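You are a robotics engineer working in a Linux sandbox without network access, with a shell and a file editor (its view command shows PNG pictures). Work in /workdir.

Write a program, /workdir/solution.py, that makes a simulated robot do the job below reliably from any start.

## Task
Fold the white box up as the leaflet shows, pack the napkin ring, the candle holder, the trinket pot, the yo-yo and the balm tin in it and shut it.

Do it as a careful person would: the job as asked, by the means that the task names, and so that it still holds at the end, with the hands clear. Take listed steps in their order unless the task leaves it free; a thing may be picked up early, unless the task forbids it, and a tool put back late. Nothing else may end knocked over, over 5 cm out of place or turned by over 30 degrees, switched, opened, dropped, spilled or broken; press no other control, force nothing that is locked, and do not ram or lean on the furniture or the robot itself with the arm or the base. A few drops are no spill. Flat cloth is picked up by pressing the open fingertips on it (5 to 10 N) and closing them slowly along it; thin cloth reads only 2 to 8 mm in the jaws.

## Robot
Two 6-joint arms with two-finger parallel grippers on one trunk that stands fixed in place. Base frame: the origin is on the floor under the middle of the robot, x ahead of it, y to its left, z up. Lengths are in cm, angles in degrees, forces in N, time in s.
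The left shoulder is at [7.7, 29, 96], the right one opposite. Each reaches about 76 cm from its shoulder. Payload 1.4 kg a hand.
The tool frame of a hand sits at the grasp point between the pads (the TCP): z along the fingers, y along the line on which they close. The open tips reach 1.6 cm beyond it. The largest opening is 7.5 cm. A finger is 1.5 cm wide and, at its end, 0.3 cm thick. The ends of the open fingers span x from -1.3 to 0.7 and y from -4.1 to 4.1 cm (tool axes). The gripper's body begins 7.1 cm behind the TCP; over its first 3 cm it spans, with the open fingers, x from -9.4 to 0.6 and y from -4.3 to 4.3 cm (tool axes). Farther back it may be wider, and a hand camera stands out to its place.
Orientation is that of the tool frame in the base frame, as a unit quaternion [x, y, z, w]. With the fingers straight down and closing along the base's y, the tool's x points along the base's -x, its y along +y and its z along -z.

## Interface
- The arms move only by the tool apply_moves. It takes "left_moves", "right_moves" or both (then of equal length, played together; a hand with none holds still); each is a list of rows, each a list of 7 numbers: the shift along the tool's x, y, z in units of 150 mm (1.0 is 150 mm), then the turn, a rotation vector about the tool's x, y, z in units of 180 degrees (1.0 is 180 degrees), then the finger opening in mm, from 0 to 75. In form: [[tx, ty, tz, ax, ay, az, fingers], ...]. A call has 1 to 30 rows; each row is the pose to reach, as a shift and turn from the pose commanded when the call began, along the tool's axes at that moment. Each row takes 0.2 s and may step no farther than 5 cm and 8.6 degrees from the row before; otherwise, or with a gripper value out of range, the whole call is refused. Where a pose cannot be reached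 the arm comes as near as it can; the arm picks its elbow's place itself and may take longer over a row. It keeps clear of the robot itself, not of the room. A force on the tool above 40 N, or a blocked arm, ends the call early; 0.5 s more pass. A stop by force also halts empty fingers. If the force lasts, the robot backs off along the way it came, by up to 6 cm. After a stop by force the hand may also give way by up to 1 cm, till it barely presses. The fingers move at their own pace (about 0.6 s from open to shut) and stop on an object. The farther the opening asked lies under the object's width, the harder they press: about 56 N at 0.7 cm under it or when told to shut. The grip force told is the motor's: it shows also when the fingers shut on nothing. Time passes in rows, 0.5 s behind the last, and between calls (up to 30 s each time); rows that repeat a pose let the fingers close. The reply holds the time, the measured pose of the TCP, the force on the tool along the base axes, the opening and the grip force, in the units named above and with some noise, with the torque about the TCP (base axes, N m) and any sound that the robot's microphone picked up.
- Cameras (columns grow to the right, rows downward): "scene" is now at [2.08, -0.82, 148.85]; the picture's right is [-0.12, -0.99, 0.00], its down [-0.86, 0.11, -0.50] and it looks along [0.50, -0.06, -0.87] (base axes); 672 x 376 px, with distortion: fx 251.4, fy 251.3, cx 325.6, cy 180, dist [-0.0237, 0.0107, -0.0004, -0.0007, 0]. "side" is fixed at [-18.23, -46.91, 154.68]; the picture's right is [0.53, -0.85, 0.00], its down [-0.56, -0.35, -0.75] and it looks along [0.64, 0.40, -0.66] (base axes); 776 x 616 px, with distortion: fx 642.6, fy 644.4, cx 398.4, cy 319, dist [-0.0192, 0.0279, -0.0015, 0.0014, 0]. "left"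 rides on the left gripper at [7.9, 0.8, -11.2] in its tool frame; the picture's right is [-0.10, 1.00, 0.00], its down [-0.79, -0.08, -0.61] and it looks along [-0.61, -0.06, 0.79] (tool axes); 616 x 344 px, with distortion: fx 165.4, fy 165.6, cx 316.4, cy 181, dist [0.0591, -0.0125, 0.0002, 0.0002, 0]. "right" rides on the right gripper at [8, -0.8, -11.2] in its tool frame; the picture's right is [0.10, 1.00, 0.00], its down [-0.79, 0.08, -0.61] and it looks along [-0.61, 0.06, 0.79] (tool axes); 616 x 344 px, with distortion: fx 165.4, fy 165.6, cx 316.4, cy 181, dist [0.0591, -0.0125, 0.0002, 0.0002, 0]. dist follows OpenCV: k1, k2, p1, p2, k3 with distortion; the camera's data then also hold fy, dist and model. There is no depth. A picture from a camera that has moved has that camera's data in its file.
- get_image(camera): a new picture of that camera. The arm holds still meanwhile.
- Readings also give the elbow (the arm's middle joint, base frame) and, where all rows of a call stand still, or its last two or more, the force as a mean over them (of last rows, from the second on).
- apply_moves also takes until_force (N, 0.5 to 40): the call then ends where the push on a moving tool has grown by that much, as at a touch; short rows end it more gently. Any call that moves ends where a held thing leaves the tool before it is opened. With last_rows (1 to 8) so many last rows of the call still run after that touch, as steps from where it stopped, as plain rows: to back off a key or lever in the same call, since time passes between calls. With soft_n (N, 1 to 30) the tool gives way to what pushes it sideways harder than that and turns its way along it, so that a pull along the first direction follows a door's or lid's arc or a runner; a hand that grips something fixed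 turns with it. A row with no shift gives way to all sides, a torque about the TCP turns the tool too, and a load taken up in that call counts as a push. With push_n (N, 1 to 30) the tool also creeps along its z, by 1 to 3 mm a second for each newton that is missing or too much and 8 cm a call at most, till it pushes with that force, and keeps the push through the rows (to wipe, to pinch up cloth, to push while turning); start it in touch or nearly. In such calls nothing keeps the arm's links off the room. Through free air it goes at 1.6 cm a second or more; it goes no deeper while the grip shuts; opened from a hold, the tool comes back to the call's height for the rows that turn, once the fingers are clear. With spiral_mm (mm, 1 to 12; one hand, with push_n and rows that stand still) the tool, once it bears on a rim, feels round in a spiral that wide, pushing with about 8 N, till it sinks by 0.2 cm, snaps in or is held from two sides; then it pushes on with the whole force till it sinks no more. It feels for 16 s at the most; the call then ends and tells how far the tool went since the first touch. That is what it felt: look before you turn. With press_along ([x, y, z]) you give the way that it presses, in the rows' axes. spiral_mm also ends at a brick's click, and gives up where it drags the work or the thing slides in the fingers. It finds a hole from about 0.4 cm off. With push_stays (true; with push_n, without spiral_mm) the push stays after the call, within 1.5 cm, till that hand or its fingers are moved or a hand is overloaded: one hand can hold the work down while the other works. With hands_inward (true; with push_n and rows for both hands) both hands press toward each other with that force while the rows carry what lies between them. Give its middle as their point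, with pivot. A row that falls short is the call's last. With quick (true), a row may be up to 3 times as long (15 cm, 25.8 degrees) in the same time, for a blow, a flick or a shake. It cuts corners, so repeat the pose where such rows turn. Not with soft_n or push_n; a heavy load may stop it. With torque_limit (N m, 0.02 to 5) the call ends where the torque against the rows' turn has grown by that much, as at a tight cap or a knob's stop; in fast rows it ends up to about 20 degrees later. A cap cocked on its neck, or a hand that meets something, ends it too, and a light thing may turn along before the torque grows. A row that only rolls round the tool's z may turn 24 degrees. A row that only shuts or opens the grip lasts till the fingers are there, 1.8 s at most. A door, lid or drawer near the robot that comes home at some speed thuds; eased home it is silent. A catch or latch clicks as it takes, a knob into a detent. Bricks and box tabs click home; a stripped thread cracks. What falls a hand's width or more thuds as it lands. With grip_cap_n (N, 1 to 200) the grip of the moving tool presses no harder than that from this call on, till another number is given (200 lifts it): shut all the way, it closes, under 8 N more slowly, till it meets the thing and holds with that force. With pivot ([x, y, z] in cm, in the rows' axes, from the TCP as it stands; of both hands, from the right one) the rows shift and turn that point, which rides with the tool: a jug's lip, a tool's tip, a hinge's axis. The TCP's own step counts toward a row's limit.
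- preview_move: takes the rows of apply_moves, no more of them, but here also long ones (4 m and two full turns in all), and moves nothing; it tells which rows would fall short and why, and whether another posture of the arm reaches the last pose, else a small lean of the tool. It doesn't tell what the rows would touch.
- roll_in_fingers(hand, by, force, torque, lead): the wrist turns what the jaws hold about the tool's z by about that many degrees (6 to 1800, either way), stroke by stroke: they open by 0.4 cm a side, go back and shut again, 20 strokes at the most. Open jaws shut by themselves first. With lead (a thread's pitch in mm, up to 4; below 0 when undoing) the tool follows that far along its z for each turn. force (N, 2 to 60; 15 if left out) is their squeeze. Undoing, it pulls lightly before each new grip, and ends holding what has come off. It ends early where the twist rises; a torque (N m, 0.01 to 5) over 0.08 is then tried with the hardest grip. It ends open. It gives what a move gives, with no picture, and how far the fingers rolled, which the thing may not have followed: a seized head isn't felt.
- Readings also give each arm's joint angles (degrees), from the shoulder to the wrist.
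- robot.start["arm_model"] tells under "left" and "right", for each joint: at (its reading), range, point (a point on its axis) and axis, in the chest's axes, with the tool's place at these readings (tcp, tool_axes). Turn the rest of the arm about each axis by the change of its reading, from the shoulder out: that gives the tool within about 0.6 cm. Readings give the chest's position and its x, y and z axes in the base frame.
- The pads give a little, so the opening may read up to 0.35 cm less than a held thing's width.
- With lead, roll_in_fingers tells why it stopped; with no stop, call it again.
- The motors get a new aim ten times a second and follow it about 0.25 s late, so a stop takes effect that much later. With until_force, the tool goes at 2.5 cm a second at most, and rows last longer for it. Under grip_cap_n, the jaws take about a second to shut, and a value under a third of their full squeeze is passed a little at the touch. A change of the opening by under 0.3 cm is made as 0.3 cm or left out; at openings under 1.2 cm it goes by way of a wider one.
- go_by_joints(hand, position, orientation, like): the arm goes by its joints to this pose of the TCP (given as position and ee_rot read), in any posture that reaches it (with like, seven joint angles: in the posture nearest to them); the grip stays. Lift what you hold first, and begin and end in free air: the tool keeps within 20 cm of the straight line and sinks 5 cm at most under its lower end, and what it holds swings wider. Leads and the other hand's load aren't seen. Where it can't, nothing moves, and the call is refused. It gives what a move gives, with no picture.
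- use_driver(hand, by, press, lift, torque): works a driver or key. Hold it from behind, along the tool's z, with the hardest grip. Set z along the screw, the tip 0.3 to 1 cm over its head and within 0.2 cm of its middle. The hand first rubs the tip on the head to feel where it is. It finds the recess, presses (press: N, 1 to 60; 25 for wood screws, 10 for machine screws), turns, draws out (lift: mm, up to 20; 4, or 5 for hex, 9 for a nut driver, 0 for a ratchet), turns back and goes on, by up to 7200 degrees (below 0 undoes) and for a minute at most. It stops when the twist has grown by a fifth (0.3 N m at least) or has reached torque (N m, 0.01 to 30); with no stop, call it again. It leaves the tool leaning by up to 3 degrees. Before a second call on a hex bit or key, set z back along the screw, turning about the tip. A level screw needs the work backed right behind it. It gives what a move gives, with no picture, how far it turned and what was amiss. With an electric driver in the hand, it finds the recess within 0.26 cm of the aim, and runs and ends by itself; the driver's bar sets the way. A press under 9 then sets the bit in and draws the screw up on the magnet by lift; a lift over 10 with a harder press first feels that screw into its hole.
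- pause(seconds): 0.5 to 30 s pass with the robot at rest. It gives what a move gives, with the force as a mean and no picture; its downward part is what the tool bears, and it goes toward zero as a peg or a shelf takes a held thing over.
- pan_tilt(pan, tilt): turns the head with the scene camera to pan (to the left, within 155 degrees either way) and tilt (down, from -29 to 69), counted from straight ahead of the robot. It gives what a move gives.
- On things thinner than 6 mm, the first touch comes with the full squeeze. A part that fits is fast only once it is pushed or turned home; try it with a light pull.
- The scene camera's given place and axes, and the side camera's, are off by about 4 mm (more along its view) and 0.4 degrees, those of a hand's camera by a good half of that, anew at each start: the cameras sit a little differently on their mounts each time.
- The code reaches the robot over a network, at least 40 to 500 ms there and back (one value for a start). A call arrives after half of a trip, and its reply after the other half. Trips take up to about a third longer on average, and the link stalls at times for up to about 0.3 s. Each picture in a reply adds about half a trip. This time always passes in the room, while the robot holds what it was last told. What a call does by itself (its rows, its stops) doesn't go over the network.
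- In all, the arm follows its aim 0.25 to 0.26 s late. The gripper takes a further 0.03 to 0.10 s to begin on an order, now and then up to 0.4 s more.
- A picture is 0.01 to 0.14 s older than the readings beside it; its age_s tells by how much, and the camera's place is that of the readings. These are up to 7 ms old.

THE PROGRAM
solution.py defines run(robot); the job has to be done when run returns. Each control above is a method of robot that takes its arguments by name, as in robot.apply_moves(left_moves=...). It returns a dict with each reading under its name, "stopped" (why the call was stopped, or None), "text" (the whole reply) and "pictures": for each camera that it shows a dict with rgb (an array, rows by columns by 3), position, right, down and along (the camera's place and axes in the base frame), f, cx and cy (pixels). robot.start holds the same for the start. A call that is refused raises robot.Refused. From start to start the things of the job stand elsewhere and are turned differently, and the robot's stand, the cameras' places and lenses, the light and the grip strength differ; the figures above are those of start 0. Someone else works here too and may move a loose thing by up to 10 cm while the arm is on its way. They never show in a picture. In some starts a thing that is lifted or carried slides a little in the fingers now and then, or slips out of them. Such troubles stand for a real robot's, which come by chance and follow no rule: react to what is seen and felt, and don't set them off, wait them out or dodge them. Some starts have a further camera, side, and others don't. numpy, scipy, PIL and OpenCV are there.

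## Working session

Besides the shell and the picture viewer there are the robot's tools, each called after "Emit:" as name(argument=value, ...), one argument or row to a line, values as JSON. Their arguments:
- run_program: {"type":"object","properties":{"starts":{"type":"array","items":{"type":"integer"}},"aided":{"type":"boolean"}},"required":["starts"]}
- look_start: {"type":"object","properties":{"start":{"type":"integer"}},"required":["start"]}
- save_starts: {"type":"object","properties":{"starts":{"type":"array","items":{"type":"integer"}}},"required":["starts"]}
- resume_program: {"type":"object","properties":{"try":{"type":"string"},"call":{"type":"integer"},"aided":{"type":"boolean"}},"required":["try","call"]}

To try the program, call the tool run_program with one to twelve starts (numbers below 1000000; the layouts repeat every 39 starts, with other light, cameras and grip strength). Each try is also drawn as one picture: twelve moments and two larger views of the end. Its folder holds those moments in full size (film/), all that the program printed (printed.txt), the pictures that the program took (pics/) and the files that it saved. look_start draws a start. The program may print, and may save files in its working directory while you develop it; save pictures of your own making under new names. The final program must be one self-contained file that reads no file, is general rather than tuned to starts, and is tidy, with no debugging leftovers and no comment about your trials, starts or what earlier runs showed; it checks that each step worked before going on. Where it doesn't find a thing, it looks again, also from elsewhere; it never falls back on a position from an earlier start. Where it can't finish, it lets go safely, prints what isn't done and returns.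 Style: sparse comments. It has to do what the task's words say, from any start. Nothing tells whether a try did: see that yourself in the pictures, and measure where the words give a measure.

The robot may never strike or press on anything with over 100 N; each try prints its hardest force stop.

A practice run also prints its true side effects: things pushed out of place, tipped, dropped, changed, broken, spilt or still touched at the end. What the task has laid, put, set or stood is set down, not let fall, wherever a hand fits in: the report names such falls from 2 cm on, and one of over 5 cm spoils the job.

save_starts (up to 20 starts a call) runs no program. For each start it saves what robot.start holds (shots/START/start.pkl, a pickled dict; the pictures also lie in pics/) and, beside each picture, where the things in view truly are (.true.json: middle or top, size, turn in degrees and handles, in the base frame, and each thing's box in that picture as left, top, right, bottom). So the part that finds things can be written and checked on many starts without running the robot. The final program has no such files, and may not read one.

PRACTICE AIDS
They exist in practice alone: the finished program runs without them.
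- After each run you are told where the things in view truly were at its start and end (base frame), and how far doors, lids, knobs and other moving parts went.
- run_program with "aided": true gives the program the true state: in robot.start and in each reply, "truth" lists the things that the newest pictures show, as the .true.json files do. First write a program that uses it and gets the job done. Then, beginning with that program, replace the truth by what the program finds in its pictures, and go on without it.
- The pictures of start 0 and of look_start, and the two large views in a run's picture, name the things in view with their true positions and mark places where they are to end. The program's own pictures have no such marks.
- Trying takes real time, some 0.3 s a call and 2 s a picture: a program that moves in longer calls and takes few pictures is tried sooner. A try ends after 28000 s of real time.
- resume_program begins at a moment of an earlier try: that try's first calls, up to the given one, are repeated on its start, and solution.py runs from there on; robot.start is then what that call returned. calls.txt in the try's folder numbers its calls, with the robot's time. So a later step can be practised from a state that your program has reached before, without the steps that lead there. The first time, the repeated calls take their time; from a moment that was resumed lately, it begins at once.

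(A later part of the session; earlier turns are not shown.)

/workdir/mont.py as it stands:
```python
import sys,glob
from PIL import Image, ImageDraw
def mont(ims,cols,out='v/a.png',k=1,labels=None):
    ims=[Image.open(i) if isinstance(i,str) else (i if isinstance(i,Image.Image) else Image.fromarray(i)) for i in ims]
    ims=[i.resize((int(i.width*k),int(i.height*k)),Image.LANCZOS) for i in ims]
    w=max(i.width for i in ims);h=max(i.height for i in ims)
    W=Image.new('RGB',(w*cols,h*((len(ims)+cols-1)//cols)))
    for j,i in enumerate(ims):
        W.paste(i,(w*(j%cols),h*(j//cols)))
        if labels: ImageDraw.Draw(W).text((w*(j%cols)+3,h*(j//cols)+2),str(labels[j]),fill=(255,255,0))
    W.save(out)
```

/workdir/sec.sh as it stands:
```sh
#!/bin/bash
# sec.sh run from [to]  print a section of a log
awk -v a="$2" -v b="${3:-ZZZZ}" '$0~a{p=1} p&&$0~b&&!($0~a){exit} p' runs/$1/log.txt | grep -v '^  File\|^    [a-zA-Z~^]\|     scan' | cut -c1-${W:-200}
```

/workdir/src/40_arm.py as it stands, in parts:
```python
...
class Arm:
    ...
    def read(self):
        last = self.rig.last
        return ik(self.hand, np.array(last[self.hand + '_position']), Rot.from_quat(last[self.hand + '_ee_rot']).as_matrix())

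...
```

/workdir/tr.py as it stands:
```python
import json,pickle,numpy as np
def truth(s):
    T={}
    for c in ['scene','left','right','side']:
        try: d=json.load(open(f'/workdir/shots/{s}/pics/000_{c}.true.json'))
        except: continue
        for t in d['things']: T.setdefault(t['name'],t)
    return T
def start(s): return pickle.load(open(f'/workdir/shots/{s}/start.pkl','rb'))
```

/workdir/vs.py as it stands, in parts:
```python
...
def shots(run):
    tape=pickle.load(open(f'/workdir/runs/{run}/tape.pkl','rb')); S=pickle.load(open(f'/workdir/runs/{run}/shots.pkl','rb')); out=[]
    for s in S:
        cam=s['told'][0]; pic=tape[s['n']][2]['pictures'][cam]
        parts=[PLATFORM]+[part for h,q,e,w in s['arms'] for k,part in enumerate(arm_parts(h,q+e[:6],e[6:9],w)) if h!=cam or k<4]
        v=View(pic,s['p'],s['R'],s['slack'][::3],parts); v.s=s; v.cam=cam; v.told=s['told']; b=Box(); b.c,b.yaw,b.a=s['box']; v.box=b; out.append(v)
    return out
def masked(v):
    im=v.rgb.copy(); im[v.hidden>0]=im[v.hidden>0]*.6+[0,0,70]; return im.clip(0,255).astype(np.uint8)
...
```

```bash
cd /workdir && W=175 ./sec.sh 054_start0 "== seat" "FAILED Moved..the napkin" | grep -v "slid\|holds\|== steady"; cat > x2.py <<'E'
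exec(open('vs.py').read())
V=[v for v in shots('054_start28') if v.s['n'] in (413,429,476,478)]
mont([masked(v) for v in V],2) if 0 else None
ims=[cv2.resize(v.rgb.astype(np.uint8),(616,344)) if v.cam!='scene' else cv2.resize(v.rgb.astype(np.uint8)[90:262,200:508],(616,344)) for v in V]
cv2.imwrite('v/a.png',np.vstack([np.hstack(ims[:2]),np.hstack(ims[2:4])])[...,::-1])
E
python x2.py
```

```text
== seat #396 t=601 real=964
     press front 90.7 rim 42.1 inner 129.7 | l [ 5.14 -7.12  5.3 ] e[-0.46  0.23 -0.3 ] F[-1.0, -0.4, 24.9] w0.0 40.9 | r [-1.65 -7.38  3.12] e[0.65 0.02 0.62] F[1.9, 0.0, 8.1
  !! stopped in row 1 (right hand): the held thing left the tool; the commanded pose is now the measured one
     close front 90.4 rim 66.9 inner 113.0 | l [ 5.44 -7.02  5.53] e[-0.16  0.33 -0.07] F[2.0, -1.5, 10.4] w0.0 41.1 | r [-1.6  -7.55  2.89] e[0.7  0.05 0.69] F[-0.7, 2.2, 8.7
     press front 90.0 rim 81.3 inner 99.1 | l [ 5.09 -6.89  4.89] e[-0.51  0.46 -0.71] F[0.4, -0.1, 27.9] w0.0 41.3 | r [-1.58 -7.53  2.76] e[0.72 0.07 0.56] F[-0.7, 1.2, 3.9]
     ease front 90.5 rim 89.1 inner 91.4 | l [ 5.11 -6.83  4.86] e[-0.49  0.52 -0.74] F[0.6, 0.1, 27.6] w0.0 41.5 | r [-1.97 -7.6   2.39] e[0.33 0.   0.19] F[-0.1, 0.9, 1.4] w
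     open front 89.5 rim 88.1 inner 91.1 | l [ 6.62  3.98 10.69] e[-0.38 -0.02 -0.31] F[6.1, -1.2, -1.0] w0.0 41.8 | r [-1.97 -7.55  2.38] e[0.33 0.05 0.18] F[-2.5, -5.0, 2.1]
== drag 39.6 8.0 #411 t=625 real=1000
   #416 look l 0.87/312 moved 0.64 [39.88 18.79] -3.2 err [-0.12  0.79] 0.8
   #424 look s l 0.72/366 moved 2.41 [38.54  9.45] -5.6 err [-0.06  0.55] 1.4
   #426 look r 0.91/105 moved 0.21 [38.42  9.53] -5.4 err [-0.18  0.63] 1.6
  poor look ('scene', 'left') 0.59 256 [0.   0.   0.03]
  find 0.73 [38.59  9.5  74.  ] -5.4
   #434 look s l 0.77/335 moved 0.30 [38.38  9.44] -5.7 err [-0.22  0.54] 1.3
   #439 look s l 0.67/282 moved 1.39 [38.25  9.56] -4.8 err [-0.35  0.66] 2.2
   #443 look s l 0.65/262 moved 1.19 [38.17  9.67] -4.2 err [-0.33  0.67] 1.8
  poor look ('scene', 'left') 0.28 152 [0.01 0.   0.03]
  find 0.82 [36.76  7.95 74.  ] -3.9
   #451 look s l 0.78/418 moved 0.13 [36.71  7.99] -4.2 err [0.01 0.59] 0.8
   #456 look s l 0.70/399 moved 1.26 [38.93  7.41] -5.7 err [0.13 0.71] 1.3
== drag 39.6 8.0 #458 t=690 real=1082
   #460 look l 0.91/256 moved 0.08 [38.92  7.43] -5.9 err [0.12 0.73] 1.1
   #468 look s l 0.81/414 moved 0.44 [39.19  7.95] -6.0 err [-0.01  0.75] 1.0
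   #470 look r 0.94/111 moved 0.21 [39.05  7.88] -5.7 err [-0.15  0.58] 1.3
   #478 look s l 0.62/273 moved 1.37 [39.07  7.95] -5.2 err [-0.13  0.65] 1.8
   #483 look s l 0.78/329 moved 1.32 [38.75  8.13] -3.8 err [-0.25  0.63] 1.2
   #488 look s l 0.77/319 moved 0.64 [38.52  8.31] -1.4 err [-0.28  0.61] 1.6
  poor look ('scene', 'left') 0.55 300 [0.   0.   0.03]
  find 0.82 [38.21  8.39 74.  ] -0.0
   #496 look s l 0.83/436 moved 0.23 [38.07  8.44] -0.3 err [-0.13  0.64] 0.7
   #501 look s l 0.84/406 moved 0.98 [38.75  7.95] -0.9 err [0.05 0.65] 1.1
   #506 scene balm tin [ 64.64 -10.24  74.  ] 0.79 err [0.64 1.06] in box [ 25.93 -17.71   0.7 ] tilt 0
   #506 scene yo-yo [57.   -9.92 74.  ] 0.87 err [0.2  0.98] in box [ 18.72 -17.56   0.9 ] tilt 0
   #506 scene candle holder [ 43.24 -18.58  74.  ] 0.52 err [0.84 0.52] in box [  4.62 -26.25   0.8 ] tilt 0
   #506 scene napkin ring [34.92 -5.92 74.  ] 0.78 err [0.22 0.48] in box [ -3.52 -13.83   0.8 ] tilt 0
   #506 scene trinket pot [48.24 -7.08 74.  ] 0.82 err [-0.06  0.82] in box [ 10.12 -14.86   0.9 ] tilt 0
== pick balm tin right 19 33 #506 t=748 real=1155
   #508 right balm tin [ 64.28 -10.2   74.  ] 0.83 err [0.28 1.1 ] in box [ 25.93 -17.71   0.7 ] tilt 0
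     gripped | r [ 25.94 -17.69   0.82] e[ 0.14  0.08 -0.08] F[0.8, 0.8, 0.6] w0.0 43.1 
  FAILED Moved('the balm tin is not in the fingers')
   #518 look s 0.83/286 moved 0.14 [38.74  7.83] -0.8 err [0.04 0.53] 1.2
   #519 scene balm tin [ 63.3 -18.5  74. ] 0.81 err [-0.7  1.3] in box [ 26.23 -26.2    0.7 ] tilt 0
   #519 scene yo-yo [ 56.92 -10.    74.  ] 0.88 err [0.12 0.9 ] in box [ 18.72 -17.56   0.9 ] tilt 0
   #519 scene candle holder [ 43.24 -18.58  74.  ] 0.52 err [0.84 0.52] in box [  4.62 -26.25   0.8 ] tilt 0
   #519 scene napkin ring [34.92 -5.92 74.  ] 0.78 err [0.22 0.48] in box [ -3.52 -13.83   0.8 ] tilt 0
   #519 scene trinket pot [48.24 -7.08 74.  ] 0.82 err [-0.06  0.82] in box [ 10.12 -14.86   0.9 ] tilt 0
== pick balm tin right 11 33 #519 t=773 real=1173
   #521 right balm tin [ 64.38 -18.86  74.  ] 0.79 err [0.38 0.94] in box [ 26.23 -26.2    0.7 ] tilt 0
     gripped | r [ 25.81 -26.31   0.61] e[-0.19  0.04 -0.29] F[2.2, 0.6, 0.1] w4.69 11.4 
== pack balm tin #524 t=785 real=1181
     carry | r [11.67 -8.23  4.21] e[-0.4  -0.15 -0.19] F[3.2, 1.9, -3.7] w4.69 11.2 
     carry | r [2.36 4.48 7.76] e[-0.04 -0.12  0.16] F[-6.3, -6.0, -0.5] w4.69 10.8 
     carry | r [2.73 4.74 2.26] e[ 0.33  0.14 -0.04] F[-0.3, -0.1, 1.8] w4.69 11.0 
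   #528 down balm tin [41.2 12.4 74.3] 0.00 err [-0.2  0.4] in box [2.53 4.79 1.2 ] tilt 0
   #530 pushed balm tin [42.75 12.38 74.3 ] 0.00 err [0.15 0.18] in box [3.53 4.93 1.1 ] tilt 0
   #534 look r 0.84/129 moved 0.09 [38.78  7.88] -0.6 err [-0.12  0.48] 1.4
   #535 right balm tin [42.46 13.1  74.3 ] 0.80 err [-0.14  0.9 ] in box [3.53 4.93 1.1 ] tilt 0
== pick yo-yo right 21 33 #535 t=804 real=1198
   #537 right yo-yo [ 56.88 -10.04  74.  ] 0.77 err [0.08 0.86] in box [ 18.53 -17.66   1.  ] tilt 0
     gripped | r [ 18.31 -17.85   0.92] e[ 0.01 -0.13 -0.18] F[-5.5, -2.3, 2.3] w4.92 13.2 
== pack yo-yo #540 t=814 real=1205
     carry | r [ 8.21 -7.27  4.45] e[-0.31 -0.11 -0.15] F[2.6, 1.6, -2.1] w4.92 13.5 
     carry | r [-1.96  4.72  7.85] e[0.34 0.22 0.05] F[-2.6, -3.3, 0.9] w4.92 13.7 
     carry | r [-2.33  4.4   2.36] e[-0.03 -0.1  -0.14] F[-0.2, 0.5, 2.3] w4.92 13.4 
   #544 down yo-yo [36.53 12.4  74.3 ] 0.00 err [-0.07  0.3 ] in box [-0.71  2.35  1.3 ] tilt 1
   #546 pushed yo-yo [34.98 12.42 74.3 ] 0.00 err [-0.12  0.22] in box [-2.21  2.32  1.3 ] tilt 0
  poor look ('right',) 0.36 65 [0.03 0.01 0.15]
  poor look ('scene', 'right') 0.5 246 [0.01 0.   0.08]
  find 0.77 [37.06 10.16 74.  ] -3.3
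   #551 look s r 0.78/387 moved 0.08 [37.06 10.24] -3.3 err [-0.04  0.54] 1.7
   #552 right yo-yo [34.88 12.86 74.3 ] 0.88 err [-0.22  0.66] in box [-2.21  2.32  1.3 ] tilt 0
== drag 39.6 8.0 #552 t=831 real=1226
   #555 look l 0.77/259 moved 0.14 [37.05 10.31] -3.5 err [-0.05  0.61] 1.5
   #562 look s l 0.71/356 moved 2.21 [38.18  8.43] -6.5 err [0.08 0.43] 1.5
   #564 look r 0.93/105 moved 0.18 [38.01  8.5 ] -6.5 err [-0.09  0.6 ] 1.5
  poor look ('scene', 'left') 0.48 199 [0.   0.   0.07]
  find 0.7 [38.16  8.48 74.  ] -6.4
   #572 look s l 0.73/320 moved 0.31 [37.92  8.44] -6.7 err [-0.28  0.54] 1.3
  poor look ('scene', 'left') 0.52 222 [0.   0.   0.04]
  find 0.69 [38.08  8.53 74.  ] -5.8
  poor look ('scene', 'left') 0.54 225 [0.01 0.   0.04]
  find 0.68 [38.09  8.53 74.  ] -5.8
  poor look ('scene', 'left') 0.54 225 [0.01 0.   0.04]
  find 0.68 [38.09  8.53 74.  ] -5.8
  FAILED Failed('I cannot see the box')
   #586 look s 0.77/282 moved 0.48 [37.97  8.64] -4.5 err [-0.03  0.44] 1.5
== drag 39.6 8.0 #586 t=885 real=1288
   #588 look l 0.83/276 moved 0.19 [38.    8.79] -4.7 err [0.   0.59] 1.3
   #596 look s l 0.70/358 moved 1.46 [38.52  8.23] -6.1 err [0.02 0.53] 0.9
   #598 look r 0.92/109 moved 0.25 [38.33  8.28] -5.8 err [-0.17  0.58] 1.2
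  poor look ('scene', 'left') 0.59 251 [0.   0.   0.04]
  find 0.69 [38.55  8.25 74.  ] -5.9
   #606 look s l 0.72/316 moved 0.31 [38.32  8.22] -6.2 err [-0.18  0.52] 0.8
   #611 look s l 0.65/267 moved 1.44 [38.1   8.38] -4.7 err [-0.3   0.58] 1.3
   #616 look s l 0.63/262 moved 1.04 [37.97  8.51] -3.5 err [-0.33  0.61] 1.5
  poor look ('scene', 'left') 0.35 187 [0.   0.   0.04]
  find 0.78 [37.87  8.47 74.  ] -2.1
   #624 look s l 0.79/415 moved 0.12 [37.81  8.51] -2.3 err [0.01 0.61] 0.7
   #629 look s l 0.73/399 moved 1.38 [38.76  7.65] -4.2 err [0.06 0.75] 0.8
== drag 39.6 8.0 #631 t=943 real=1371
   #633 look l 0.82/268 moved 0.11 [38.75  7.73] -4.4 err [0.05 0.83] 0.6
   #641 look s l 0.76/383 moved 0.81 [38.92  7.75] -4.7 err [0.02 0.65] 1.3
   #643 look r 0.93/113 moved 0.25 [38.77  7.58] -4.6 err [-0.13  0.48] 1.4
   #651 look s l 0.69/303 moved 1.27 [38.84  7.72] -4.4 err [-0.06  0.62] 1.6
   #656 look s l 0.70/292 moved 1.22 [38.58  7.79] -3.8 err [-0.22  0.59] 1.2
   #660 look s l 0.72/296 moved 0.79 [38.4   7.92] -2.3 err [-0.3   0.52] 1.7
  poor look ('scene', 'left') 0.47 235 [0.   0.   0.04]
  find 0.79 [37.98  8.02 74.  ] -1.1
   #668 look s l 0.79/410 moved 0.21 [37.89  8.17] -1.2 err [-0.01  0.67] 0.8
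   #673 look s l 0.67/355 moved 1.30 [38.7   8.06] -2.8 err [0.1  0.66] 1.2
== pick candle holder right 17 21 #677 t=1000 real=1454
   #679 right candle holder [ 42.72 -18.54  74.  ] 0.76 err [0.32 0.56] in box [  5.64 -26.17   0.8 ] tilt 0
     gripped | r [  5.1  -26.5    1.03] e[-0.22 -0.13 -0.07] F[2.0, 0.3, 0.0] w5.31 13.3 
== pack candle holder #682 t=1010 real=1462
     carry | r [  4.41 -19.31   4.65] e[ 0.1  -0.02  0.05] F[-4.0, -2.8, -0.1] w5.31 13.6 
     carry | r [ 2.07 -3.59  7.78] e[-0.03  0.01 -0.02] F[-5.7, -3.8, -0.2] w5.31 13.4 
     carry | r [ 2.07 -3.56  2.48] e[-0.03  0.04 -0.02] F[-0.5, 0.0, 1.6] w5.31 13.3 
   #686 down candle holder [40.62  4.36 74.3 ] 0.00 err [0.12 0.36] in box [ 2.13 -3.26  1.3 ] tilt 0
   #688 pushed candle holder [42.17  4.29 74.3 ] 0.00 err [0.07 0.09] in box [ 3.71 -2.95  1.2 ] tilt 0
   #692 look r 0.77/126 moved 0.34 [38.55  7.83] -3.1 err [-0.05  0.43] 0.9
   #693 right candle holder [42.15  4.91 74.3 ] 0.79 err [0.05 0.71] in box [ 3.71 -2.95  1.2 ] tilt 0
== pick napkin ring right 70 21 #693 t=1028 real=1478
   #695 right napkin ring [34.88 -6.2  74.  ] 0.61 err [0.18 0.2 ] in box [ -2.93 -14.04   0.9 ] tilt 0
     gripped | r [ -3.02 -14.32   0.91] e[-0.11 -0.12 -0.09] F[0.8, -0.1, 3.0] w4.46 13.7 
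== pack napkin ring #698 t=1037 real=1485
     carry | r [ -2.79 -14.23   4.52] e[ 0.12 -0.03  0.02] F[1.1, 1.4, -2.4] w4.46 13.6 
     carry | r [-2.65 -3.98  7.57] e[-0.15  0.02 -0.13] F[-3.5, -4.9, -0.7] w4.46 13.7 
     carry | r [-2.64 -3.8   2.37] e[-0.14  0.2  -0.03] F[0.6, 0.2, 2.6] w4.46 13.4 
   #702 down napkin ring [35.84  3.97 74.3 ] 0.00 err [0.04 0.17] in box [-2.54 -3.79  1.2 ] tilt 0
   #704 pushed napkin ring [34.29  4.05 74.3 ] 0.00 err [-0.11  0.05] in box [-3.95 -3.68  1.2 ] tilt 0
   #708 look r 0.79/120 moved 0.27 [38.47  8.07] -3.0 err [-0.13  0.67] 1.0
   #709 right napkin ring [33.85  5.87 74.3 ] 0.35 err [-0.55  1.87] in box [-3.95 -3.68  1.2 ] tilt 0
   #711 scene napkin ring [36.2   5.96 74.3 ] 0.34 err [1.8  1.96] in box [-3.95 -3.68  1.2 ] tilt 0
   #713 right napkin ring [33.12  5.46 74.3 ] 0.56 err [-1.28  1.46] in box [-3.95 -3.68  1.2 ] tilt 0
```

View /workdir/v/a.png

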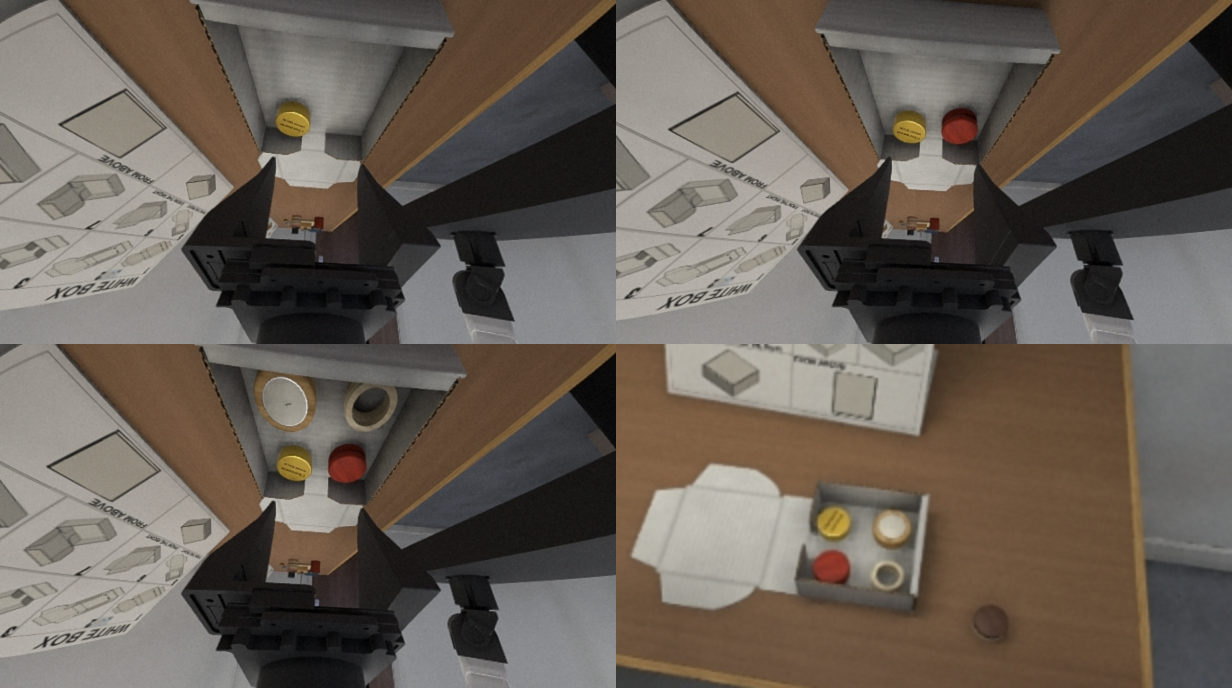

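```bash
cd /workdir; wc -l src/*.py; cat build.sh
```

```text
   33 src/00_head.py
   78 src/10_kin.py
   84 src/20_box.py
  267 src/30_see.py
   72 src/35_room.py
  122 src/40_arm.py
  153 src/50_rig.py
  156 src/60_hands.py
  214 src/70_fold.py
  144 src/74_pack.py
  122 src/77_close.py
  182 src/80_main.py
   49 src/99_dev.py
 1676 total
#!/bin/bash
# build.sh [extra.py|-] [try tapeidx]   dev build;  build.sh final
cd /workdir
if [ "$1" = final ]; then cat src/[0-8]*.py | grep -v '#D$' > solution.py; exit; fi
cat src/[0-8]*.py > solution.py
if [ -n "$1" ] && [ "$1" != - ]; then cat $1 >> solution.py; fi
if [ -n "$2" ]; then echo "RESUME=('$2',$3)" >> solution.py; else echo "RESUME=None" >> solution.py; fi
cat src/99_dev.py >> solution.py
```

```bash
cd /workdir; cat src/00_head.py src/10_kin.py src/20_box.py
```

```text
"""Fold the white mailer box, pack five round things in it and shut it.

Lengths are in cm, angles in degrees, forces in N. The box's own frame has y from
the front wall to the lid; L and R in a panel's name mean its -x and +x side.
"""
import contextlib
import copy
import itertools
import math

import cv2
import numpy as np
from scipy.ndimage import distance_transform_edt, map_coordinates
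from scipy.optimize import least_squares
from scipy.spatial import ConvexHull
from scipy.spatial.transform import Rotation as Rot

X, Y, Z = np.eye(3)
TABLE = 74.


class Failed(Exception):
    """A step did not work."""


class Blocked(Failed):
    """An arm was stopped or could not get there."""


class Moved(Failed):
    """Something is no longer where it was."""


# ---------------------------------------------------------------- kinematics

SIDE = {'left': 1, 'right': -1}
LIMITS = np.array([[-148, 173], [-88, 118], [25, 175], [-87, 87], [2, 178], [-118, 118.]])
FLANGE = np.array([[0, 0, 1.], [0, 1, 0], [-1, 0, 0]])
TIP = Z * 1.6


def unit(v):
    return np.asarray(v, float) / np.linalg.norm(v)


def cos_sin(degrees):
    return math.cos(math.radians(degrees)), math.sin(math.radians(degrees))


def rot(axis, degrees):
    x, y, z = axis
    c, s = cos_sin(degrees)
    K = np.array([[0, -z, y], [z, 0, -x], [-y, x, 0]])
    return np.eye(3) + s * K + (1 - c) * K @ K


def turned(vector):
    return Rot.from_rotvec(np.radians(vector)).as_matrix()


def turn_of(R):
    return np.degrees(Rot.from_matrix(R).as_rotvec())


def lean(azimuth, tilt=0.):
    """Fingers down, tipped toward azimuth with the camera on the low side; they close across it."""
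    return rot(Z, azimuth) @ rot(Y, -tilt) @ np.diag([-1., 1, -1])


def roll(degrees, tilt=0.):
    """Fingers closing along y, their tips swung toward +y."""
    return rot(X, degrees) @ lean(0, tilt)


def chain(hand, q):
    """The TCP's pose, and each joint's place and axis."""
    s = SIDE[hand]
    A = rot(Z, -s * q[0])
    B, C, D = (A @ rot(Y, a) for a in (q[1], q[1] + q[2] - 90, q[1] + q[2] + q[3] - 90))
    E = D @ rot(Z, s * (q[4] - 90)) @ rot(X, -s * q[5])
    base = np.array([6, 30. * s, 96])
    joints = np.cumsum([base, A[:, 0] * 2, B[:, 2] * 26.4, C @ [24.5, 0, 6], D[:, 0] * 7.4, np.zeros(3)], 0)
    axes = np.array([-s * Z, A[:, 1], A[:, 1], A[:, 1], s * D[:, 2], -s * E[:, 0]])
    return joints[5] + E @ [16.63, 0, -4.4], E @ FLANGE, joints, axes


def fk(hand, q):
    return chain(hand, q)[:2]


def ik(hand, p, R):
    s = SIDE[hand]
    w = p - R @ [4.4, 0, 16.63] - [6, 30 * s, 96]
    swing = math.atan2(w[1], w[0])
    M = rot(Z, -math.degrees(swing)) @ R @ FLANGE.T
    pitch = math.atan2(-M[2, 0], M[0, 0])
    r, z = math.hypot(w[0], w[1]) - 2 - 7.4 * math.cos(pitch), w[2] + 7.4 * math.sin(pitch)
    span = math.hypot(r, z)
    c = (26.4 ** 2 + span ** 2 - 24.5 ** 2 - 6 ** 2) / (2 * 26.4 * span)
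    if abs(c) > 1:
        return None
    upper = math.atan2(r, z) - math.acos(c)
    fore = math.atan2(26.4 * math.cos(upper) - z, r - 26.4 * math.sin(upper)) + math.atan2(6, 24.5)
    yaw, spin = math.asin(np.clip(M[1, 0], -1, 1)), math.atan2(-M[1, 2], M[1, 1])
    return np.degrees([-s * swing, upper, fore - upper, pitch - fore, s * yaw, -s * spin]) + [0, 0, 90, 0, 90, 0]


def slack_in_joints(q):
    return -np.inf if q is None else min((q - LIMITS[:, 0]).min(), (LIMITS[:, 1] - q).min())


# ---------------------------------------------------------------- the box

CARD = .3


def build_panels():
    """name: parent, a point on the crease, the crease's axis, outline in the flat blank."""
    def both(half):
        return half + [(-x, y) for x, y in half[::-1]]

    panels = {
        'floor': (None, (0, 0), X, both([(7.65, -7.9), (7.65, 7.9)])),
        'front': ('floor', (0, -7.9), -X, both([(7.75, -13.02), (7.75, -7.9)])),
        'rim': ('front', (0, -13.02), -X, both([(7.4, -13.69), (7.4, -13.02)])),
        'inner': ('rim', (0, -13.69), -X, both([(2.4, -18.75), (2.6, -19.03), (5.75, -19.03), (5.95, -18.75),
                                                (7.15, -18.75), (7.4, -13.69)])),
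        'back': ('floor', (0, 7.9), X, both([(7.65, 7.9), (7.65, 13.02)])),
        'lid': ('back', (0, 13.02), X, both([(7.2, 13.02), (7.2, 27.8)])),
        'flap': ('lid', (0, 27.8), X, both([(6.85, 27.8), (5.6, 32.05)]))}
    for s, n in ((-1, 'L'), (1, 'R')):
        for name, parent, at, axis, outline in (
                ('side', 'floor', (s * 7.65, 0), -s * Y, [(7.65, -7.57), (12.77, -7.57), (12.77, 7.57), (7.65, 7.57)]),
                ('front ear', 'side ' + n, (0, -7.57), -X,
                 [(7.95, -13.65), (11.6, -13.65), (12.6, -11.7), (12.6, -7.57), (7.95, -7.57)]),
                ('back ear', 'side ' + n, (0, 7.57), X, [(7.95, 7.57), (12.6, 7.57), (12.6, 11.5), (11.6, 13.45), (7.95, 13.45)]),
                ('wing', 'lid', (s * 7.2, 0), -s * Y,
                 [(7.2, 13.7), (8.3, 14.1), (9.6, 15.1), (10.7, 16.6), (11.5, 18.2), (11.5, 25.5), (7.2, 27.2)])):
            panels[f'{name} {n}'] = parent, at, axis, [(s * x, y) for x, y in outline][::s]
    return panels


PANELS = build_panels()
NAMES = list(PANELS)


class Box:
    def __init__(self):
        self.c, self.yaw, self.a = np.array([0, 0, TABLE]), 0., dict.fromkeys(PANELS, 0.)

    @property
    def B(self):
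        return rot(Z, self.yaw)

    def at(self, x, y, z=0.):
        return self.c + self.B @ [x, y, z]

    def pose(self, x, y, z, R):
        return self.at(x, y, z), self.B @ R

    def local(self, p):
        return (p - self.c) @ self.B

    def put(self, x, y, yaw):
        box = copy.copy(self)
        box.c, box.yaw = np.array([x, y, TABLE]), yaw
        return box

    def corners(self):
        return np.array([t + R @ [*p, 0] for name, (R, t) in self.frames().items() if name for p in PANELS[name][3]])

    def frames(self, **angles):
        frames = {None: (self.B, self.c + Z * CARD / 2)}
        for name, (parent, at, axis, _) in PANELS.items():
            R, t = frames[parent]
            A, p = rot(axis, angles.get(name, self.a[name])), np.array([*at, 0.])
            frames[name] = R @ A, t + R @ (p - A @ p)
        return frames

    def on(self, name, x, y, z=0., **angles):
        """Where a point of the flat blank is once the creases are at these angles."""
        R, t = self.frames(**angles)[name]
        return t + R @ [x, y, z]

    def distance(self, P, standing=False):
        """How far each point is from the card, or from the panels that don't lie flat."""
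        frames, least = self.frames(), np.full(len(P), 99.)
        for name, walls in zip(PANELS, PANEL_WALLS):
            R, t = frames[name]
            if not standing or any(abs(self.a[hinge]) > 3 for hinge in lineage(name)):
                Q = (P - t) @ R
                least = np.minimum(least, np.hypot(np.maximum(0, (Q[:, :2] @ walls[:, :2].T + walls[:, 2]).max(1)), Q[:, 2]))
        return least - CARD / 2
```

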